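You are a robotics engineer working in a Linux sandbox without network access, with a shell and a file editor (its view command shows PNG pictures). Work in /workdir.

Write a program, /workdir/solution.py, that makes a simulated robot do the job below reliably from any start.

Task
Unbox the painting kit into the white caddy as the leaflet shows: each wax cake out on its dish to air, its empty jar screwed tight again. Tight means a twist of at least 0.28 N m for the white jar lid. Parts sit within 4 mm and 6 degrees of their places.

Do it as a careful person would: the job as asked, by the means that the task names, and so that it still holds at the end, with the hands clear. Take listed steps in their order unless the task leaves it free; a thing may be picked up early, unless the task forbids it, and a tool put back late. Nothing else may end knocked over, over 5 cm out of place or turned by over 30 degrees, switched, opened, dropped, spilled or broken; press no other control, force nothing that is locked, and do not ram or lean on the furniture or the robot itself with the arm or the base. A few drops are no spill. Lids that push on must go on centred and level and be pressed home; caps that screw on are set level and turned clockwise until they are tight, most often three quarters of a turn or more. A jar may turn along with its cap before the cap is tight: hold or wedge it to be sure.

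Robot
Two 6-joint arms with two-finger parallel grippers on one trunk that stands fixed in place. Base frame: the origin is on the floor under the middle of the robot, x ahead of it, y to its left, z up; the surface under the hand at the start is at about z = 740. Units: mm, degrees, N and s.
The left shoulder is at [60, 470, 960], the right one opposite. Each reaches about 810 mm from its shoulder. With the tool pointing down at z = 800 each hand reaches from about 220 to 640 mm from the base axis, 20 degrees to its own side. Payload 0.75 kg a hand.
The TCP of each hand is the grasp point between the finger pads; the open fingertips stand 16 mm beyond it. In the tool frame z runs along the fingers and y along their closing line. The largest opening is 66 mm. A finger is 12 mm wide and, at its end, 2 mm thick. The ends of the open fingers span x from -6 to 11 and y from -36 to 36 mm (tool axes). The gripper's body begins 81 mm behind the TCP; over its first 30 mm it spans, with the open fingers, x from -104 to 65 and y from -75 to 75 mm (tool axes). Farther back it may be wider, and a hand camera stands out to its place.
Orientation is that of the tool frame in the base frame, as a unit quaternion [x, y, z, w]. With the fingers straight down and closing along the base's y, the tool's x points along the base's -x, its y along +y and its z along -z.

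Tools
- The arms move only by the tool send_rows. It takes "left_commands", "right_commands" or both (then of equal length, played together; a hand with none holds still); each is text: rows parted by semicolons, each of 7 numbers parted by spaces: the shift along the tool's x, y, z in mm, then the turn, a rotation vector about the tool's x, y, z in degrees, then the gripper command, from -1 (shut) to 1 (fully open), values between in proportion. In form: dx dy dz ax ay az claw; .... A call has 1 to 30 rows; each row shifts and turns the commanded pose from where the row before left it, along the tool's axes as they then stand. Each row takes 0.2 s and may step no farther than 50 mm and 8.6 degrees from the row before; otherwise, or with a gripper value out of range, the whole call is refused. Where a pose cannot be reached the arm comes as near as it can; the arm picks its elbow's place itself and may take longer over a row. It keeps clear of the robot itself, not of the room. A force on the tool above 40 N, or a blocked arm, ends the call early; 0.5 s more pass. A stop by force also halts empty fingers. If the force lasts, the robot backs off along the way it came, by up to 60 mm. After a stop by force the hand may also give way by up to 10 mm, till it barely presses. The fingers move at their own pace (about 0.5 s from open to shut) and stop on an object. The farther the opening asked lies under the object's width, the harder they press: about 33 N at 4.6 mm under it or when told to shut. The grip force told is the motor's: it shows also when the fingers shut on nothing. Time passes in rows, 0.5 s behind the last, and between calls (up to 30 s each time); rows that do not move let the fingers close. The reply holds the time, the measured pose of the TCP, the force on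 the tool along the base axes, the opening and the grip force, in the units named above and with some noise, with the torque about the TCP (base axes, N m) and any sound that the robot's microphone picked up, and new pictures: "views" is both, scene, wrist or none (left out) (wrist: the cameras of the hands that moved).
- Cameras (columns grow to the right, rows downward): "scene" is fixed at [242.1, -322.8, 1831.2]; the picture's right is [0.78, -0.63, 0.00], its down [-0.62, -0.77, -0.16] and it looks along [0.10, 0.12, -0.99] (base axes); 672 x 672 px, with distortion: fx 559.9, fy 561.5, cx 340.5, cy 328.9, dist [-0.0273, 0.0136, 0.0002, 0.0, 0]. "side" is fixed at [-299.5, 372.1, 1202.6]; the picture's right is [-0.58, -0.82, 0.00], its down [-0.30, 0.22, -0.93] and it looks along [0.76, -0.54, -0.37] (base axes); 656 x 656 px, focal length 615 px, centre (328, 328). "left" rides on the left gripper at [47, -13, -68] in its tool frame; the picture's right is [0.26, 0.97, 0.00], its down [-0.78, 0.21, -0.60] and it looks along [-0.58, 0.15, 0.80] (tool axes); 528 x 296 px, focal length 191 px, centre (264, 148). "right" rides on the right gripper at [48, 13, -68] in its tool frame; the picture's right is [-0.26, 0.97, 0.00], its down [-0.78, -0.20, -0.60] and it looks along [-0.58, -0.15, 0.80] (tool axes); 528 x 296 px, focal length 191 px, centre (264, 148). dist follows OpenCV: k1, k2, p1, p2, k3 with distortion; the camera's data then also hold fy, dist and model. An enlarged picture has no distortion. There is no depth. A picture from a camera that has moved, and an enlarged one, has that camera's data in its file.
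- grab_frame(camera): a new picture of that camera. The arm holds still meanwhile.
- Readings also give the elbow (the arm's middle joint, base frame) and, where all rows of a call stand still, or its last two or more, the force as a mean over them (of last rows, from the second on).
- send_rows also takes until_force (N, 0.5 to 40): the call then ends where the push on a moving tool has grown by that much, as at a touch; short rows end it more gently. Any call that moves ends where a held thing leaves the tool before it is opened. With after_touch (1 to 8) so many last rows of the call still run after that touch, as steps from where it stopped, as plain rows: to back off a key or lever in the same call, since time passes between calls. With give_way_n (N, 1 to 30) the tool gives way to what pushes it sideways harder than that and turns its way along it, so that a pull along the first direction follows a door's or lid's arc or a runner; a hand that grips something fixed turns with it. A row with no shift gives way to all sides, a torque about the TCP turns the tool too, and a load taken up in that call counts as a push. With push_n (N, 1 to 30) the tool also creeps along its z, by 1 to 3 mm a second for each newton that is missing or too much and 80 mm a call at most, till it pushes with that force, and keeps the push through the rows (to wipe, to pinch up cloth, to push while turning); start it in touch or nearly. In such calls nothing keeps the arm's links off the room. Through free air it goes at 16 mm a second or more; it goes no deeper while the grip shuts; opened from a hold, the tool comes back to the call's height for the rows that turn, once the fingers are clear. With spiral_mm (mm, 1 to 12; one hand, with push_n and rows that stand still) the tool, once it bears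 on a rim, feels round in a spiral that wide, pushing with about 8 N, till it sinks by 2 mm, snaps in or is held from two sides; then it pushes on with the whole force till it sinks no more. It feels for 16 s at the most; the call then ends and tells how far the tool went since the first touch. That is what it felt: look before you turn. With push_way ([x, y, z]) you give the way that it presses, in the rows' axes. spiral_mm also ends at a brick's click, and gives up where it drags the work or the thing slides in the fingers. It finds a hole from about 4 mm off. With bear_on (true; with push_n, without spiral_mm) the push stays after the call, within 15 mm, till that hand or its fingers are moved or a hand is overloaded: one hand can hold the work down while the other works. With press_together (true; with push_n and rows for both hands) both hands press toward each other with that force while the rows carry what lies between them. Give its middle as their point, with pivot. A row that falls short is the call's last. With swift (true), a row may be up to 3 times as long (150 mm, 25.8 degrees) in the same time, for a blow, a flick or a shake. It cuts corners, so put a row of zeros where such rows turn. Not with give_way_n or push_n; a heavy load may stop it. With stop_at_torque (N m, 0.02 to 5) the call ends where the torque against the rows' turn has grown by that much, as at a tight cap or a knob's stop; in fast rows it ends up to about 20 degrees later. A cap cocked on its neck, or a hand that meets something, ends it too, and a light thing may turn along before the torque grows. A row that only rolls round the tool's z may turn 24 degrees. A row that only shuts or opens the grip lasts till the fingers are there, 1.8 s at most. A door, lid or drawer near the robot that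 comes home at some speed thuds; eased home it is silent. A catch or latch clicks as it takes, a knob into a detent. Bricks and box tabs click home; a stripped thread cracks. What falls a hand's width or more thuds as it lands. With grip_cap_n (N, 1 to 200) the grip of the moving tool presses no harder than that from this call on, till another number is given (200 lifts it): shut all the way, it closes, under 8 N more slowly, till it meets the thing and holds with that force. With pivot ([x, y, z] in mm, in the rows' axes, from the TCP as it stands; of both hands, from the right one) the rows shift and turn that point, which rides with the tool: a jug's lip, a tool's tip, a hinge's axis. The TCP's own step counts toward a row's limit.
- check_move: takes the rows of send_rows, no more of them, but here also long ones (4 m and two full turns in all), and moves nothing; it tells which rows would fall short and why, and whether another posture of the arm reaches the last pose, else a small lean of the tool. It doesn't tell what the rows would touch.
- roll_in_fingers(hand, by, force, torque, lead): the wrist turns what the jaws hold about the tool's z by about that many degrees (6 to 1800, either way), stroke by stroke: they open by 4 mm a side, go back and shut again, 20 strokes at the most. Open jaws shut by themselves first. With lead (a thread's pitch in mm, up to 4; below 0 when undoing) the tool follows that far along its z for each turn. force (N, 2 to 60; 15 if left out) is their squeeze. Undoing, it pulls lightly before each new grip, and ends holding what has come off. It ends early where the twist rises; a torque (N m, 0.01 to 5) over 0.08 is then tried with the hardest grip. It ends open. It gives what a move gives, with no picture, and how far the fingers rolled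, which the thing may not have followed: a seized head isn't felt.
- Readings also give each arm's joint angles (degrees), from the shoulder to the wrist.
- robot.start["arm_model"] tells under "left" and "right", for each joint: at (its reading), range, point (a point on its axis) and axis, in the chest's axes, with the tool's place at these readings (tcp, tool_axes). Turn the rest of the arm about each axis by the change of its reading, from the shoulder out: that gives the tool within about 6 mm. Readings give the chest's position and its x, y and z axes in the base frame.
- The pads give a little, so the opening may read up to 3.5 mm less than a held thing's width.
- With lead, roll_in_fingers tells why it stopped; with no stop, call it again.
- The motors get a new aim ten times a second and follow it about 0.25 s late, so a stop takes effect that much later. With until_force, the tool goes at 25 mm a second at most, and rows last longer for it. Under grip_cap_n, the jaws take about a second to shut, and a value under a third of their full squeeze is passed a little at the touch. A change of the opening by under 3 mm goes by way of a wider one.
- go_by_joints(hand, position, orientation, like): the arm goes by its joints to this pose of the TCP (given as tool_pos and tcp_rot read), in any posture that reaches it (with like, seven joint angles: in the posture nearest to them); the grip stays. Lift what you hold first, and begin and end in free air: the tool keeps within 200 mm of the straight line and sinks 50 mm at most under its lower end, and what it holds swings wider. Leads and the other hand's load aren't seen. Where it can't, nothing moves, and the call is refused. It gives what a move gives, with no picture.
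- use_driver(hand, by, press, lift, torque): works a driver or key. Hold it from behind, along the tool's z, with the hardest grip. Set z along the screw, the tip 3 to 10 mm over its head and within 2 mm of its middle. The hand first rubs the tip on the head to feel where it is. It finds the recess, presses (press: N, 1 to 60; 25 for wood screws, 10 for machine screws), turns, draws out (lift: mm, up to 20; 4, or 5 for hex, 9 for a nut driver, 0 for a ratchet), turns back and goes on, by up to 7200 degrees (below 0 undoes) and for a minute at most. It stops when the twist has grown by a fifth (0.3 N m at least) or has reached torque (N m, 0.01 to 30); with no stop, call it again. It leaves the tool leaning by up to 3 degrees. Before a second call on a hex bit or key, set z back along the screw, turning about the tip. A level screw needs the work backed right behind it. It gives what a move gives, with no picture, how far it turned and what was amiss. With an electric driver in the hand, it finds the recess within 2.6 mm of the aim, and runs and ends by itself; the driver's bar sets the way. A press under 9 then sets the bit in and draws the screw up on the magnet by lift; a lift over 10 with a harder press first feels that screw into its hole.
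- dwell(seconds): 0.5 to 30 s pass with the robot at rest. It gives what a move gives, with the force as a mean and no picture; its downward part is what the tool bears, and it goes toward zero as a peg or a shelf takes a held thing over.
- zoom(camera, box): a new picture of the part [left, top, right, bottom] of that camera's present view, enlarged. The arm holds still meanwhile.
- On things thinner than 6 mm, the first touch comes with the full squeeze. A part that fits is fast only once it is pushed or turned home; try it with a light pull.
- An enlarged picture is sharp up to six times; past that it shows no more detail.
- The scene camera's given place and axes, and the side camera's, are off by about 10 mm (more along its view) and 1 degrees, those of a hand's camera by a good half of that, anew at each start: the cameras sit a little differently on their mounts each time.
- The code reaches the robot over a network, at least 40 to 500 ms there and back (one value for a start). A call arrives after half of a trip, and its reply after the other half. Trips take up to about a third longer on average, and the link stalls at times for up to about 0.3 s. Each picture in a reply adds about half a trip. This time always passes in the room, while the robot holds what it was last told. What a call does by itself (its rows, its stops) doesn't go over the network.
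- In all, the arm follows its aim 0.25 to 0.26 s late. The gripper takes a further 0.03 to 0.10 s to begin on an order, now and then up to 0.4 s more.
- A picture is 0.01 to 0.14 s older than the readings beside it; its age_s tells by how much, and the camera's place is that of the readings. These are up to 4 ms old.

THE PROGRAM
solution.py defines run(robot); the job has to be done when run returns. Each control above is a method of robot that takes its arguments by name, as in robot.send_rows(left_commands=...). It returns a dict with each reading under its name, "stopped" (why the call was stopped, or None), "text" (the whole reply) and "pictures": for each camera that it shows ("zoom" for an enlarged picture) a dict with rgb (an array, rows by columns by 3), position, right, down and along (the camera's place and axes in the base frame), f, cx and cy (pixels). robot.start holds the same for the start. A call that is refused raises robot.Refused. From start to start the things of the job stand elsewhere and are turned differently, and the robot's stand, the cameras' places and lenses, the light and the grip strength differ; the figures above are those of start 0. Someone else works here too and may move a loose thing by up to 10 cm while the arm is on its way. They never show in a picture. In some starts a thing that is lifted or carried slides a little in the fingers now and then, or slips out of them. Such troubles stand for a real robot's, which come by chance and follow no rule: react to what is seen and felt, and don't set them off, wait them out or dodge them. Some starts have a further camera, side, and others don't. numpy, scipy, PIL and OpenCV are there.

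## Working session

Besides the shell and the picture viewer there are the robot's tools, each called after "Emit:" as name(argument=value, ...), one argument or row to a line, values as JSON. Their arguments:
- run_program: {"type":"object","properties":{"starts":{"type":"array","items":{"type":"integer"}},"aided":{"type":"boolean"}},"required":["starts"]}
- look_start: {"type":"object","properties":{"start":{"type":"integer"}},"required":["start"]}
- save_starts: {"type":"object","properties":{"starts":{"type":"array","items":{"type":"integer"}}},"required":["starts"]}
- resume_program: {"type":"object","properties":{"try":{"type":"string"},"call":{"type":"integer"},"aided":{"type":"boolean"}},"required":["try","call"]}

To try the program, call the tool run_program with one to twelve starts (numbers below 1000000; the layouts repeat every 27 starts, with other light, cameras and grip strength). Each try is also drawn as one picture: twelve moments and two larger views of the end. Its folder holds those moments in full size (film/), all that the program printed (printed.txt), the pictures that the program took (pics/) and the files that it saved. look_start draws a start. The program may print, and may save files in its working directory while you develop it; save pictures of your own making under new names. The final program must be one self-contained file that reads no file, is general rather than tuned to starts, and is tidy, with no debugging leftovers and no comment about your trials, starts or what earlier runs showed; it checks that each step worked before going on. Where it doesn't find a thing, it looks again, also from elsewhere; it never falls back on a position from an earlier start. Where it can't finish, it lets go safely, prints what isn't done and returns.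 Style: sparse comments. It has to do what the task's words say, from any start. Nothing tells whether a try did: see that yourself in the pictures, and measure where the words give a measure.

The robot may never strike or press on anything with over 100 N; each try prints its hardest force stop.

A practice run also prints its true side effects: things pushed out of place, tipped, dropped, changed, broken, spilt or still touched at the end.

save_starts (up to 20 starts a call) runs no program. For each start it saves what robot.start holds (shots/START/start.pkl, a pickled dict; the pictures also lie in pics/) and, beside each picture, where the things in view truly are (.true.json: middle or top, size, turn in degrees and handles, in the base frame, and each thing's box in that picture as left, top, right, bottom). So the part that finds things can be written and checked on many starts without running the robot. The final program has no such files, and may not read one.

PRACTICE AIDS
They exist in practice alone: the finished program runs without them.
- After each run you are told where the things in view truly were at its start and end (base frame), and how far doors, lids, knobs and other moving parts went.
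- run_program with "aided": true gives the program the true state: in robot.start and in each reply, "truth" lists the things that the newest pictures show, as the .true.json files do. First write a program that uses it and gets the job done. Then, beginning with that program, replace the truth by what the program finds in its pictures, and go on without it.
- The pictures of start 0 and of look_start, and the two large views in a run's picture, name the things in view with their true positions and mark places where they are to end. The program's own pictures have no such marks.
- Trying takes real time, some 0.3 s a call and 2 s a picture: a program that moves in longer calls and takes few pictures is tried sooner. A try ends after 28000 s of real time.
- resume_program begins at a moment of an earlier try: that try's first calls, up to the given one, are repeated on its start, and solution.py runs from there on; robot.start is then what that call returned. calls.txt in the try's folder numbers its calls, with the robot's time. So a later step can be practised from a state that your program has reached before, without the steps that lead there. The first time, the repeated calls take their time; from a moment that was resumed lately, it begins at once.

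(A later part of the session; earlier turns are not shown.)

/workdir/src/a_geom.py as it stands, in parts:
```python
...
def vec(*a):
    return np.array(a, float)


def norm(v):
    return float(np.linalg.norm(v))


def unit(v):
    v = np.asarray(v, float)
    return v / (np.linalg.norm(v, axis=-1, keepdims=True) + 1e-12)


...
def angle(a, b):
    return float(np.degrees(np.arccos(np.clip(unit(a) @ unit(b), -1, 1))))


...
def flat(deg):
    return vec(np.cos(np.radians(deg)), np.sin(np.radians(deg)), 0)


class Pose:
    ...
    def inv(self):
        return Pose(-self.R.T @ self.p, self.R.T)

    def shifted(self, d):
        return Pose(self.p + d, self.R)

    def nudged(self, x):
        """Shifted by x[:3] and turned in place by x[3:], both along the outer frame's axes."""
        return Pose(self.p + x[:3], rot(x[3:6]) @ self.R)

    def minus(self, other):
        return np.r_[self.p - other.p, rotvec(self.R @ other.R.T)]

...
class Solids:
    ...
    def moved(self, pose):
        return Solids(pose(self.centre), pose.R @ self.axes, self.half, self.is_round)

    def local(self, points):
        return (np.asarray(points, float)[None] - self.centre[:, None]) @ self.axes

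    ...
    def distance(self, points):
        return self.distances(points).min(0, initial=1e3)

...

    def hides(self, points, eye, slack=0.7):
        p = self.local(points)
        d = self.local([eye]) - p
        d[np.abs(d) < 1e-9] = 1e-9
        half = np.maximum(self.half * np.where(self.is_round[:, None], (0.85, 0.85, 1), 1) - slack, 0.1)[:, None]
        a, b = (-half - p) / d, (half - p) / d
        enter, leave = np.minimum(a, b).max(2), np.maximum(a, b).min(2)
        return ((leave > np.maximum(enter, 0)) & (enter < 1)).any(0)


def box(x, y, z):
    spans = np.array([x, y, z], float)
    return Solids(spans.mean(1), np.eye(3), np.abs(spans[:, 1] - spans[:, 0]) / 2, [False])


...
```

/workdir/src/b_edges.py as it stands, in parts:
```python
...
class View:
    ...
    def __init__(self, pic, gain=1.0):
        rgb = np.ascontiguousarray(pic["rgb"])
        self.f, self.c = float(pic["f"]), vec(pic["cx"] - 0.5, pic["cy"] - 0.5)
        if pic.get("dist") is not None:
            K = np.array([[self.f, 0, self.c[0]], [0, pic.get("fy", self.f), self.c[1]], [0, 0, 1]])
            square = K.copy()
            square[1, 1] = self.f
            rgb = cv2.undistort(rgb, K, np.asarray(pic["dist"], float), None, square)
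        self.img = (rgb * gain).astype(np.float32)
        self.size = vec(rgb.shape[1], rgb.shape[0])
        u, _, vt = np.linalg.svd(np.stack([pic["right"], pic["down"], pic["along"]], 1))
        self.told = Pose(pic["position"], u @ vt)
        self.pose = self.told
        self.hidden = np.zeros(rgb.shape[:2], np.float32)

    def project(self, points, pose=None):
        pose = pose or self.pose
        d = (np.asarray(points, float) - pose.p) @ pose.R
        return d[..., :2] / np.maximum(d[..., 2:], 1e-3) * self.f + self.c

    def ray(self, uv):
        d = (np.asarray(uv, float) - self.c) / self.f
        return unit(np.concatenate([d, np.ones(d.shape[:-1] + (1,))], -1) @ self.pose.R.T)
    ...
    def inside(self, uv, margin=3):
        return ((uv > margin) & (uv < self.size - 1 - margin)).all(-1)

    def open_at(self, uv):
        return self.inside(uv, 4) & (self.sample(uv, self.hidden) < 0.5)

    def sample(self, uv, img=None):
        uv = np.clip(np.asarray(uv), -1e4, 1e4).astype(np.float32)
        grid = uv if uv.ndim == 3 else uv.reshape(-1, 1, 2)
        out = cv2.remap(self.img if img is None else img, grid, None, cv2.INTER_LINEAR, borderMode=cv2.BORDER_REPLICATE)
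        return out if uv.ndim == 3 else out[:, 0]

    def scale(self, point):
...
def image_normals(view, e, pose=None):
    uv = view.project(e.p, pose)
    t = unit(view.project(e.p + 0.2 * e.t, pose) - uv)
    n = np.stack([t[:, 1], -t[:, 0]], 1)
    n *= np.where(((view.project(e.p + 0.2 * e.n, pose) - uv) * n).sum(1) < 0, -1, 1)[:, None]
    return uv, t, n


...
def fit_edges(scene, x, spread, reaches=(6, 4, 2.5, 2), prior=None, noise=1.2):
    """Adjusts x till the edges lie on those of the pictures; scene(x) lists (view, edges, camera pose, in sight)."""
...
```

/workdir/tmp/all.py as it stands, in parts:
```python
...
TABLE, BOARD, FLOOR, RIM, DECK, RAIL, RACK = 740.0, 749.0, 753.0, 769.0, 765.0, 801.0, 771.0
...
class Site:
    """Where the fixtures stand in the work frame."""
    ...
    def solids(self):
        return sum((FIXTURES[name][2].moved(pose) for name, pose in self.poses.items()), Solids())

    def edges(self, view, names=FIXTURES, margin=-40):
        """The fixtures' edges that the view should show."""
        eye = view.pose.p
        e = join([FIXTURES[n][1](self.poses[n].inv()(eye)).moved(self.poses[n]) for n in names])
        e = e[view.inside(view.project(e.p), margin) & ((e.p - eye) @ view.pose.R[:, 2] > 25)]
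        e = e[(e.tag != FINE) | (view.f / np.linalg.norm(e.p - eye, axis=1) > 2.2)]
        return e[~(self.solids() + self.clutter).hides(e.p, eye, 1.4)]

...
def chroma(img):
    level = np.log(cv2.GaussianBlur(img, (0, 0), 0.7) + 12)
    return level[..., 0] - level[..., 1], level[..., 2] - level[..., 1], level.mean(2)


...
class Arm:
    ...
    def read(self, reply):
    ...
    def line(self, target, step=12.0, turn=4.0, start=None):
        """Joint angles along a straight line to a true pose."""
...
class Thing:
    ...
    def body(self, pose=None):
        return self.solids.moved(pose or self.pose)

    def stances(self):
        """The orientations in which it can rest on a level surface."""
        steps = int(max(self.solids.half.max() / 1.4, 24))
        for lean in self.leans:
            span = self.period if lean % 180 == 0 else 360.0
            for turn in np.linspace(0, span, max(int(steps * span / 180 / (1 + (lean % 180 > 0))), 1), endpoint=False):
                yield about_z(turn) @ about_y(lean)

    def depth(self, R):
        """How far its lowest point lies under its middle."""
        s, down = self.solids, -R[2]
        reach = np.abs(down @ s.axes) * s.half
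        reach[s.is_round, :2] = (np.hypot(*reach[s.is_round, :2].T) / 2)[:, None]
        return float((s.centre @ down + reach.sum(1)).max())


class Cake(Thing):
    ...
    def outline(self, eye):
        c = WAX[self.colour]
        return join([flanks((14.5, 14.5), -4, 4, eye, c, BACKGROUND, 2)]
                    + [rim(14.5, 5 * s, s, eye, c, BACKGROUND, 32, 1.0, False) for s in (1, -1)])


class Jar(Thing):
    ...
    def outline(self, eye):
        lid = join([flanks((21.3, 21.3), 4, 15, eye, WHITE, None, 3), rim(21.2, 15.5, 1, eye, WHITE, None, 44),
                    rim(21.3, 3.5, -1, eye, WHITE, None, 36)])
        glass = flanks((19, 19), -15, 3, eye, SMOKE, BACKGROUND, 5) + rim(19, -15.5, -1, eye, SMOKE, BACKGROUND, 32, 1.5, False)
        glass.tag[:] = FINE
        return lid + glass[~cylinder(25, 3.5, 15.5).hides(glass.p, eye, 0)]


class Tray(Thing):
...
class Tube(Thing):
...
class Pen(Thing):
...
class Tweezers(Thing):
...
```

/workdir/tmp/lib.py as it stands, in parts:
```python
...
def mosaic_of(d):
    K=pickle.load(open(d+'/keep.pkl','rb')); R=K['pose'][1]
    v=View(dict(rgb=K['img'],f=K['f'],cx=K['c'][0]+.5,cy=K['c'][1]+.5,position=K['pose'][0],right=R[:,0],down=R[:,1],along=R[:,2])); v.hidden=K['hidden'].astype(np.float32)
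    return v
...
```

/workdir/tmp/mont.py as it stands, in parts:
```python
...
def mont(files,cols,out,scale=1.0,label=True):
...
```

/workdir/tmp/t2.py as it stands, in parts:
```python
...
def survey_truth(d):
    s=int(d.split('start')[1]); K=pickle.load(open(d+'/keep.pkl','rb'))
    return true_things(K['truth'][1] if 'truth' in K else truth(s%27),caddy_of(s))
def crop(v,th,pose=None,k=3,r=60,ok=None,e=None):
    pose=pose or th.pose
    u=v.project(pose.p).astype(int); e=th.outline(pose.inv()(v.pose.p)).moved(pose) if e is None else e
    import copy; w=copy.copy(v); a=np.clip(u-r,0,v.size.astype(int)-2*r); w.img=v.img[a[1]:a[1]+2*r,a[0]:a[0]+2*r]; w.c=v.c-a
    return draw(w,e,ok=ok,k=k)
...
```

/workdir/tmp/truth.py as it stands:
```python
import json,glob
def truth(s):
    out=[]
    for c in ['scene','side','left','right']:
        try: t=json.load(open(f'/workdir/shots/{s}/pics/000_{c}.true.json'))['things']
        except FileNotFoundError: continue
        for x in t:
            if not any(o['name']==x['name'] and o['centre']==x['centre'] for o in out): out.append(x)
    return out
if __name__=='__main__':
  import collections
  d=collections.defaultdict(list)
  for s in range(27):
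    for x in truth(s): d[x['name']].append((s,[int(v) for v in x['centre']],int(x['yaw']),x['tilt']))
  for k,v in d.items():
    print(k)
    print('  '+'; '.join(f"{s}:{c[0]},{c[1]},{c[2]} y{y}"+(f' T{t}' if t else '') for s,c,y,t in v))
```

View /workdir/tmp/m.png

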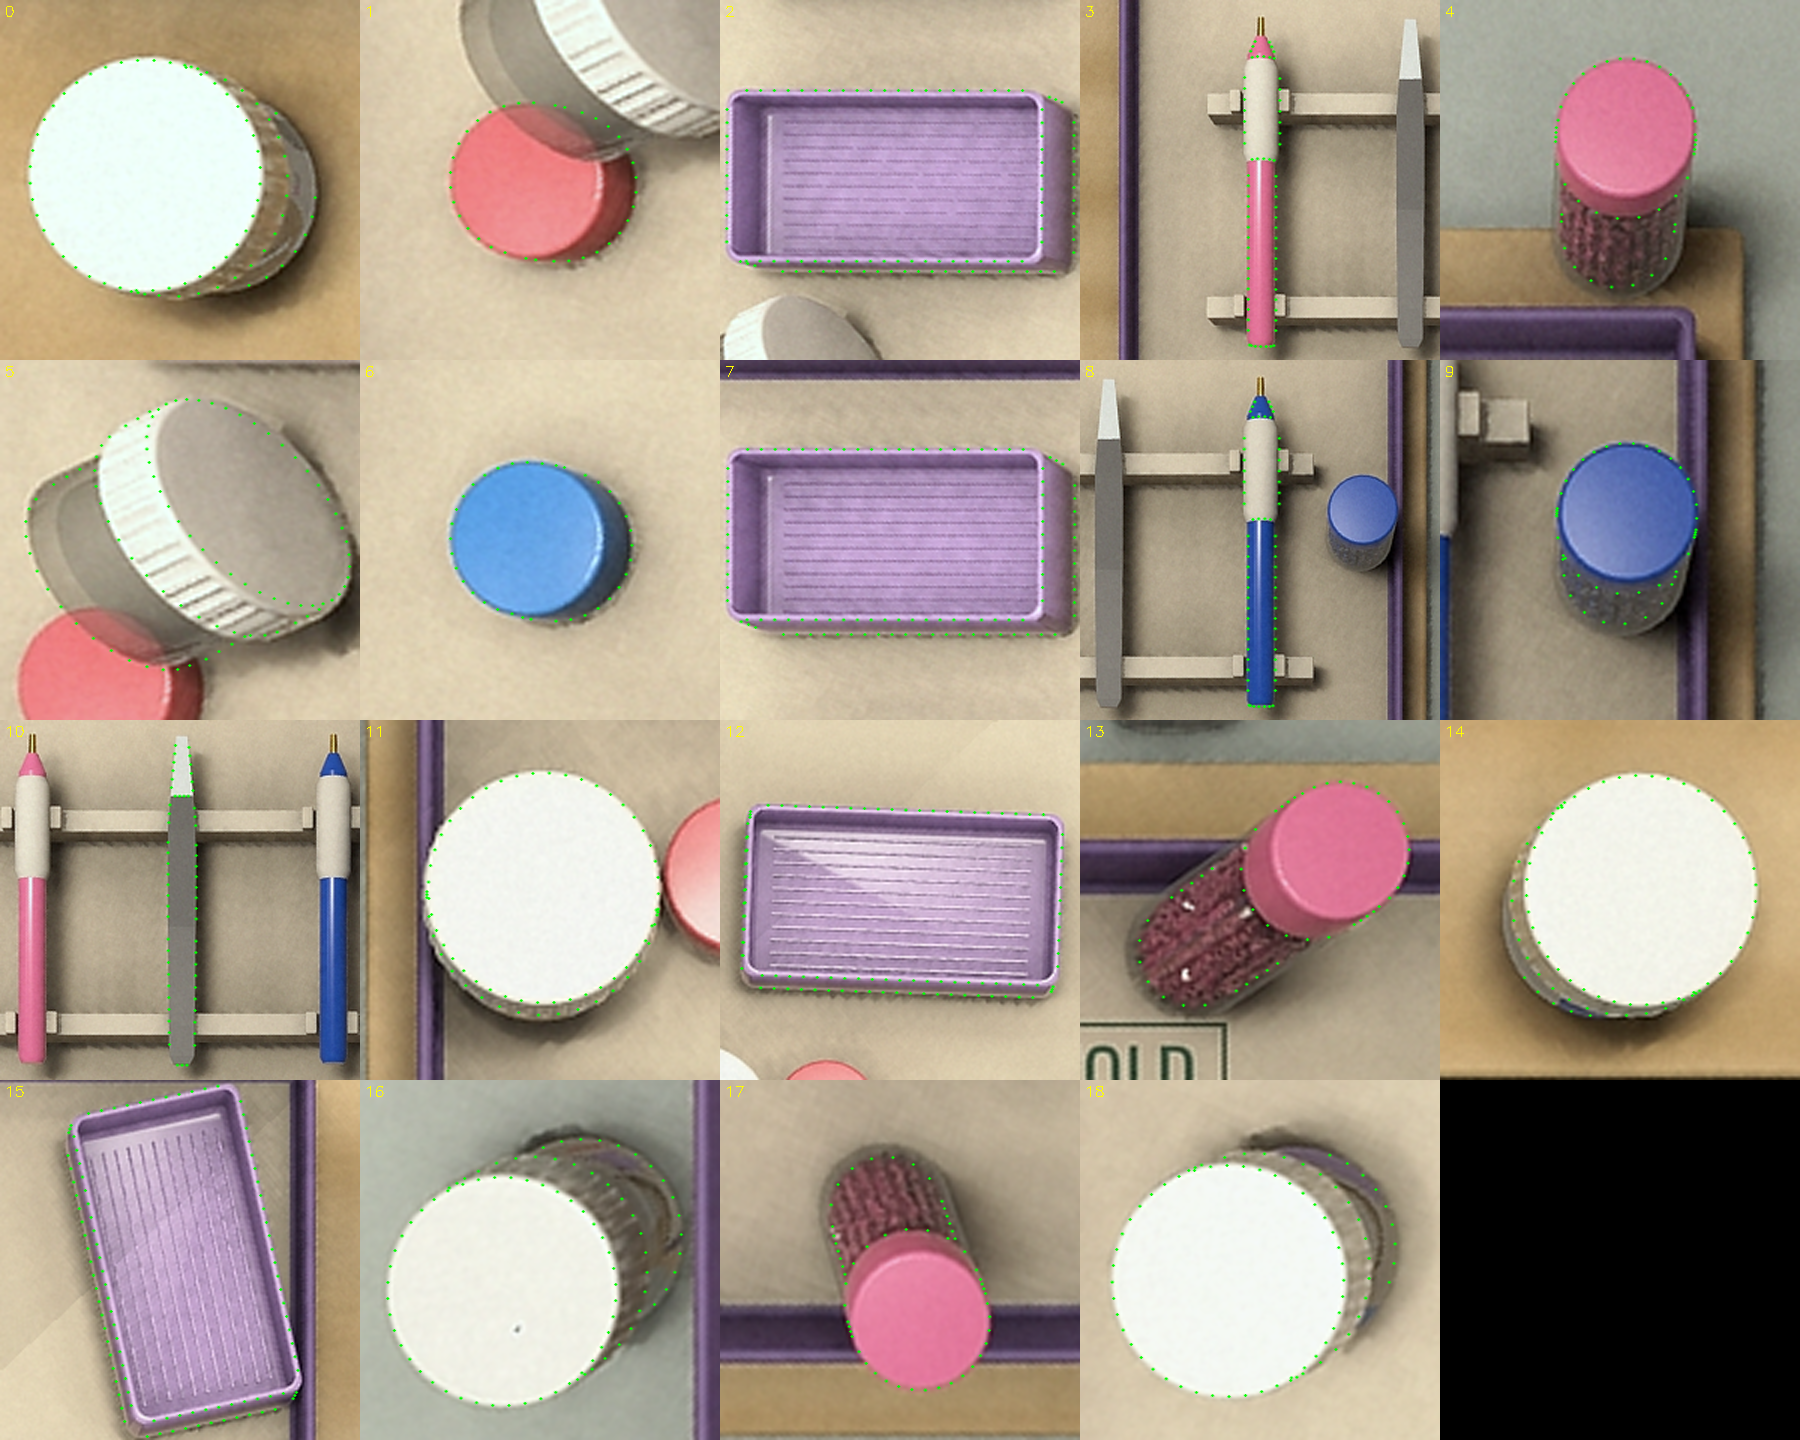

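```bash
cd /workdir && python3 - <<'E'
import re
p='src/a_geom.py'; s=open(p).read()
s=s.replace('''    def hides(self, points''','''    def top(self, points):
        """The height of the highest upright solid under or over each point."""
        d = np.abs(self.local(points)[..., :2]) - self.half[:, None, :2]
        return np.where((d < 0).all(2), (self.centre[:, 2] + self.half[:, 2])[:, None], 0).max(0)

    def skin(self, gap):
        """Points on the surfaces, about so far apart."""
        parts = []
        for centre, axes, half, is_round in zip(self.centre, self.axes, self.half, self.is_round):
            grid = np.stack(np.meshgrid(*[np.linspace(-1, 1, int(2 * h / gap) + 2) for h in half]), -1).reshape(-1, 3)
            grid = grid[np.abs(grid).max(1) > 0.999]
            if is_round:
                grid[:, :2] = unit(grid[:, :2]) * np.abs(grid[:, :2]).max(1, keepdims=True)
            parts.append(grid * half @ axes.T + centre)
        return np.vstack(parts)

    def hides(self, points''')
open(p,'w').write(s)
E
cat > src/h_detect.py <<'E'


# ---------------------------------------------------------------- finding the parts in a picture

def spread_of(thing, R, shift, height, lean, turn):
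    """Covariance of a nudge of a part's pose; a round part's spin is left out."""
    cov = np.diag(vec(shift, shift, height, lean, lean, turn) ** 2)
    if not thing.period:
        keep = np.eye(3) - np.outer(R[:, 2], R[:, 2])
        cov[3:, 3:] = keep @ cov[3:, 3:] @ keep + 1e-3 * np.eye(3)
    return cov


class Sighting:
    """A part's pose as fitted to a view, from a start and a prior; quality is near 1 for a perfect match."""

    def __init__(self, thing, view, around, start, cov, reach, level=False, prior=None):
        prior = prior or start
        scale = view.scale(start.p)
        first = float(np.clip(reach * scale, 3, 16))
        pose, around = start, around.near(start.p, thing.half + 110)
        for reaches in ((first, 0.7 * first + 0.6, 0.4 * first + 1), (0.25 * first + 1.5, 2)):
            e = thing.outline(pose.inv()(view.pose.p))
            sight = ~around.hides(pose(e.p), view.pose.p, 1.2)
            fit = fit_edges(lambda x: [(view, e.moved(prior.nudged(x)), None, sight)], pose.minus(prior), cov, reaches, np.zeros(6))
            pose = prior.nudged(fit.x)
        core = pose(thing.core)
        uv = view.project(core)
        shown = view.open_at(uv) & ~around.hides(core, view.pose.p, 1.2)
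        self.tint = view.sample(uv, view.tint(thing))[shown].mean() if shown.any() else 0.0
        self.shown = fit.seen.mean()
        self.share = fit.count / (fit.seen.sum() + 0.1 * (~fit.seen).sum() + 2)
        self.quality = self.share * min(0.25 + self.tint, 1.0)
        self.pose, self.cov, self.level, self.fit = pose, fit.cov, level, fit


class Finder:
    """Looks for parts in one view; around are the solids already known, ground those that parts may stand on."""

    def __init__(self, view, around, ground):
        self.view, self.around, self.ground = view, around, ground
        self.slopes = None

    def prepare(self, known_edges, point):
        view = self.view
        blur = max(1.2 * view.scale(point), 1.0)
        level = np.log(cv2.GaussianBlur(view.img, (0, 0), blur) + 10)
        self.slopes = [cv2.Sobel(level, -1, dx, 1 - dx) * np.float32(blur * 0.31) for dx in (1, 0)]
        self.mask = (view.hidden > 0.5).astype(np.uint8)
        for a, b in zip(*(view.project(known_edges.p + s * known_edges.t).round().astype(int).tolist() for s in (-3.5, 3.5))):
            cv2.line(self.mask, a, b, 1, int(2 * blur) + 1)
        strength = np.sqrt(sum((s ** 2).sum(2) for s in self.slopes)) * (1 - self.mask)
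        self.busy = cv2.blur((strength > 0.14).astype(np.float32), (int(42 * blur),) * 2)

    def resting(self, thing, xy, R):
        points = np.c_[np.atleast_2d(xy)[:, :2], np.zeros(len(np.atleast_2d(xy)))]
        points[:, 2] = self.ground(thing).top(points) + thing.depth(R)
        return points

    def candidates(self, thing, places, count):
        """The resting poses at these places whose outlines match best."""
        view, tint, found = self.view, self.view.tint(thing), []
        near = cv2.dilate(tint, np.ones((int(12 * view.scale(places.mean(0))) + 1,) * 2))
        uv = view.project(self.resting(thing, places, next(thing.stances())))
        places = places[view.inside(uv) & (view.sample(uv, near) > 0.7) & (view.sample(uv, self.busy) > 0.04)]
        cells = places[:, :2] // (0.1 * (view.pose.p[2] - BOARD) + 15)
        for cell in np.unique(cells, axis=0):
            floor = self.resting(thing, places[(cells == cell).all(1)], np.eye(3)) - Z * thing.half
            for R in thing.stances():
                points = floor + Z * thing.depth(R)
                colour = view.sample(view.project(points[:, None] + thing.core @ R.T), tint).mean(1)
                points, colour = points[colour > 0.45], colour[colour > 0.45]
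                if len(points):
                    score = self.outline_match(thing, points, R) * np.minimum(colour + 0.2, 1)
                    found += [(score[k], Pose(points[k], R)) for k in np.argsort(-score)[:2] if score[k] > 0.2]
        best = []
        for _, pose in sorted(found, key=lambda f: -f[0]):
            rivals = [b for b in best if norm(b.p - pose.p) < 25]
            if len(rivals) < 3 and all(angle(b.R[:, 2], pose.R[:, 2]) > 35 for b in rivals):
                best.append(pose)
        return best[:count]

    def outline_match(self, thing, points, R):
        view, middle = self.view, Pose(points.mean(0), R)
        e = thing.outline(middle.inv()(view.pose.p))[::2]
        _, t, n = image_normals(view, e.moved(middle))
        uv = view.project(points[:, None] + e.p @ R.T)
        gx, gy = (view.sample(uv, s) for s in self.slopes)
        step, sideways = (gx * d[:, :1] + gy * d[:, 1:] for d in (n, t))
        size = np.linalg.norm(e.step, axis=1)
        strength = np.where(size > 0, (step * unit(e.step)).sum(2), np.linalg.norm(step, axis=2)) - 0.7 * np.linalg.norm(sideways, axis=2)
        match = np.clip(strength / np.maximum(0.45 * size, 0.2), 0, 1)
        return np.where(view.sample(uv, self.mask) > 0, 0.25, match).mean(1)

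    def sight(self, thing, pose, reach=4.0):
        """The best fit near a resting pose: level if that will do, else leaning."""
        view, around = self.view, self.around
        best = Sighting(thing, view, around, pose, spread_of(thing, pose.R, 6, 0.3, 0.3, 10), reach, True)
        if best.quality > 0.9 or best.quality < 0.15:
            return best
        starts = [best.pose] + [best.pose.nudged(np.r_[0, 0, 4, 17 * flat(a)]) for a in range(0, 360, 45)] * (best.quality < 0.8)
        loose = [Sighting(thing, view, around, s, spread_of(thing, s.R, 8, 5, 12, 12), reach) for s in starts]
        loose = max(loose, key=lambda s: s.quality)
        return self.seat(thing, loose) if loose.quality > best.quality + 0.08 + 0.1 * (1 - best.quality) else best

    def seat(self, thing, sighting):
        """Slides a leaning part along the line of sight till it rests on something."""
        ray, skin = unit(sighting.pose.p - self.view.pose.p), sighting.pose(thing.solids.skin(6))
        around, slides = self.around.near(sighting.pose.p, thing.half + 60), np.arange(-12, 12.1, 0.5)
        doubt = np.sqrt(ray @ sighting.cov[:3, :3] @ ray)
        gaps = vec(*[around.distance(skin + s * ray).min() for s in slides])
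        sighting.pose = sighting.pose.shifted(ray * slides[((slides / doubt) ** 2 + np.minimum((gaps / 1.5) ** 2, 9)).argmin()])
        return sighting

    def find(self, thing, places, count=4):
        """Sightings of a part at distinct places, the best first."""
        best = []
        for s in sorted((self.sight(thing, p) for p in self.candidates(thing, places, count)), key=lambda s: -s.quality):
            if all(norm(s.pose.p - b.pose.p) > 20 for b in best):
                best.append(s)
        return best
E
python3 - <<'E'
p='/workdir/src/b_edges.py'; s=open(p).read()
s=s.replace('''        self.hidden = np.zeros(rgb.shape[:2], np.float32)
''','''        self.hidden = np.zeros(rgb.shape[:2], np.float32)
        self.tints, self.chroma = {}, None

    def tint(self, thing):
        if thing.name not in self.tints:
            self.chroma = self.chroma or chroma(self.img)
            self.tints[thing.name] = thing.tint(*self.chroma).astype(np.float32)
        return self.tints[thing.name]
''')
s=s.replace('''        grid = uv if uv.ndim == 3 else uv.reshape(-1, 1, 2)
        out = cv2.remap(self.img if img is None else img, grid, None, cv2.INTER_LINEAR, borderMode=cv2.BORDER_REPLICATE)
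        return out if uv.ndim == 3 else out[:, 0]
''','''        img = self.img if img is None else img
        grid = np.resize(uv, (uv.size // 2048 + 1, min(uv.size // 2 + 1, 1024), 2))
        out = cv2.remap(img, grid, None, cv2.INTER_LINEAR, borderMode=cv2.BORDER_REPLICATE)
        return out.reshape(-1, *img.shape[2:])[:uv.size // 2].reshape(uv.shape[:-1] + img.shape[2:])
''')
open(p,'w').write(s)
E
cat > tmp/t3.py <<'E'
__name__='x'; exec(open('/workdir/tmp/t2.py').read()); import time
places=np.mgrid[-215:215:2.5,-470:470:2.5,BOARD:BOARD+1].reshape(3,-1).T
def kit(): return [Tray(),Cake('pink'),Cake('blue'),Tube('pink'),Tube('blue'),Pen('pink'),Pen('blue'),Tweezers(),Jar()]
def err(th,pose,T):
    c=[t for t in T if t.name==th.name]
    if not c: return 'none'
    t=min(c,key=lambda t:norm(t.pose.p-pose.p)); a=angle(t.pose.R[:,2],pose.R[:,2])
    tilt=angle(pose.R[:,2],Z)
    return f"d{np.round(pose.p-t.pose.p,1)} tilt {tilt:.0f}/{t.t['tilt']}" if norm(pose.p-t.pose.p)>1.6 or abs(tilt-t.t['tilt'])>2 else ''
for d in sys.argv[1:]:
    v=mosaic_of(d); T=survey_truth(d); site=Site(); S=site.solids()
    rack=box((-92,-10),(-282-77,-282+77),(753,771))
    F=Finder(v,S,lambda th:S+rack if th.half>50 else S); F.prepare(site.edges(v),vec(0,0,760))
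    print(d); t0=time.time()
    for th in kit():
        t=time.time(); n=2 if isinstance(th,(Jar,Tray)) else 1
        r=F.find(th,places,4*n)
        print('  ',th.name,f'{time.time()-t:.1f}s',*[f"[{s.quality:.2f}{'L' if s.level else ''} {err(th,s.pose,T) if k<n else s.pose.p.astype(int)}]" for k,s in enumerate(r[:n+1])])
        for s in r[:n]: F.around=F.around+th.body(s.pose)
E
python3 tmp/t3.py runs/012_start3{0,1}
```

```text
runs/012_start30Traceback (most recent call last):
  File "/workdir/tmp/t3.py", line 17, in <module>
    r=F.find(th,places,4*n)
  File "/workdir/tmp/all.py", line 1287, in find
    for s in sorted((self.sight(thing, p) for p in self.candidates(thing, places, count)), key=lambda s: -s.quality):
             ~~~~~~^^^^^^^^^^^^^^^^^^^^^^^^^^^^^^^^^^^^^^^^^^^^^^^^^^^^^^^^^^^^^^^^^^^^^^^^^^^^^^^^^^^^^^^^^^^^^^^^^
  File "/workdir/tmp/all.py", line 1287, in <genexpr>
    for s in sorted((self.sight(thing, p) for p in self.candidates(thing, places, count)), key=lambda s: -s.quality):
                     ~~~~~~~~~~^^^^^^^^^^
  File "/workdir/tmp/all.py", line 1270, in sight
    starts = [best.pose] + [best.pose.nudged(np.r_[0, 0, 4, 17 * flat(a)]) for a in range(0, 360, 45)] * (best.quality < 0.8)
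                           ~~~~~~~~~~~~~~~~~~~~~~~~~~~~~~~~~~~~~~~~~~~~~~~~~~~~~~~~~~~~~~~~~~~~~~~~~~~~^~~~~~~~~~~~~~~~~~~~~~
TypeError: can't multiply sequence by non-int of type 'numpy.bool'
```

```bash
cd /workdir && sed -i 's/ for a in range(0, 360, 45)\] \* (best.quality < 0.8)/ for a in range(0, 360, 45) if best.quality < 0.8]/' src/h_detect.py && python3 tmp/t3.py runs/012_start3{0,1}
```

```text
runs/012_start30
   lilac tray 1.4s [0.81 d[-2.  -2.2  2.3] tilt 5/0] [0.80 d[-1.9 -2.1  2.7] tilt 4/0] [0.45L [ 38 262 760]]
   pink wax cake 0.2s [0.84L ] [0.77 [ 151 -377  747]]
   blue wax cake 0.1s [0.95L ]
   pink tube 0.6s [0.85L ] [0.30L [ 133 -383  752]]
   blue tube 0.7s [0.72 d[ 2.3 -4.2  4.2] tilt 12/0] [0.33L [-109  208  780]]
   pink pen 0.6s [0.66L ] [0.19L [ -87 -227  777]]
   blue pen 0.4s [0.80L ] [0.46L [ -91 -337  759]]
   tweezers 2.2s [0.41L d[ -2.9 -60.9  -0.5] tilt 90/90] [0.10L [ -85 -174  755]]
   jar 9.4s [0.84L ] [0.83L ] [0.57 [ -65 -292  777]]
runs/012_start31
   lilac tray 1.6s [0.90 d[-1.9 -1.8  2.2] tilt 4/0] [0.76 d[-3.3 -1.6  1.1] tilt 21/17] [0.42 [ 71 257 774]]
   pink wax cake 0.3s [0.77 d[-0.3 -0.7  2.6] tilt 15/0] [0.37L [  57 -280  758]]
   blue wax cake 0.2s [0.95L ]
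   pink tube 0.7s [0.57L ] [0.18L [  71 -282  765]]
   blue tube 0.7s [0.50 d[-92.  411.3   9.5] tilt 12/0] [0.21L [ -68 -345  765]]
   pink pen 0.7s [0.65L ] [0.27L [ -87 -227  777]]
   blue pen 0.5s [0.89 d[-0.3 -0.   2. ] tilt 85/90] [0.45L [ -91 -341  759]]
   tweezers 2.0s [0.63L d[-10.8  -0.3  -0.5] tilt 90/90] [0.63 [ 65 438 744]]
   jar 10.0s [0.97 d[0.3 2.3 3.8] tilt 11/0] [0.63L d[  93.1 -331.5    9.4] tilt 82/0] [0.59L [-100 -308  773]]
```

```bash
cd /workdir && cat > tmp/t4.py <<'E'
__name__='x'; exec(open('/workdir/tmp/t2.py').read())
ims=[]; import collections; Q=collections.defaultdict(list)
want=sys.argv[1].split(',')
for d in sorted(glob.glob('runs/012*')):
    v=mosaic_of(d); T=survey_truth(d); S=Site().solids()
    for th in T:
        if th.t['tilt'] not in (0,) and th.half<50: continue
        A=sum((o.body() for o in T if o is not th),S)
        s=Sighting(th,v,A,th.pose,spread_of(th,th.pose.R,2,.3,.3,2),1.5,True)
        Q[th.name].append((round(s.share,2),round(s.tint,2)))
        if any(w in th.name for w in want) and (s.quality<float(sys.argv[2])):
            e=th.outline(s.pose.inv()(v.pose.p)).moved(s.pose)
            ok=s.fit.found if len(e)==len(s.fit.found) else None
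            if ok is not None: ims.append(crop(v,th,s.pose,r=120 if th.half>50 else 90 if isinstance(th,Tray) else 60,k=1.5 if th.half>50 else 2 if isinstance(th,Tray) else 3,ok=ok))
for k,q in Q.items(): q=np.array(q); print(k,'share',np.percentile(q[:,0],[0,25,50,75]),'tint',np.percentile(q[:,1],[0,25,50,75]))
if ims: mont(ims[::max(1,len(ims)//15)][:15],5,'tmp/m.png')
E
python3 tmp/t4.py tray,tube,pen,tweez,cake 0.72
```

```text
jar share [0.71 0.81 0.85 0.91] tint [1. 1. 1. 1.]
pink wax cake share [0.55 0.74 0.9  0.95] tint [0.45 0.58 0.91 1.  ]
lilac tray share [0.31 0.41 0.43 0.59] tint [0.48 0.77 0.92 1.  ]
pink pen share [0.56 0.59 0.61 0.65] tint [0.93 0.96 0.98 1.  ]
pink tube share [0.25 0.38 0.53 0.73] tint [0.23 0.92 0.94 0.96]
blue wax cake share [0.   0.89 0.91 0.95] tint [0.   0.4  0.94 0.99]
blue pen share [0.77 0.79 0.8  0.83] tint [0.87 0.89 0.95 1.  ]
blue tube share [0.52 0.6  0.7  0.85] tint [0.18 0.67 0.74 0.77]
tweezers share [0.59 0.85 0.92 0.94] tint [1. 1. 1. 1.]
```

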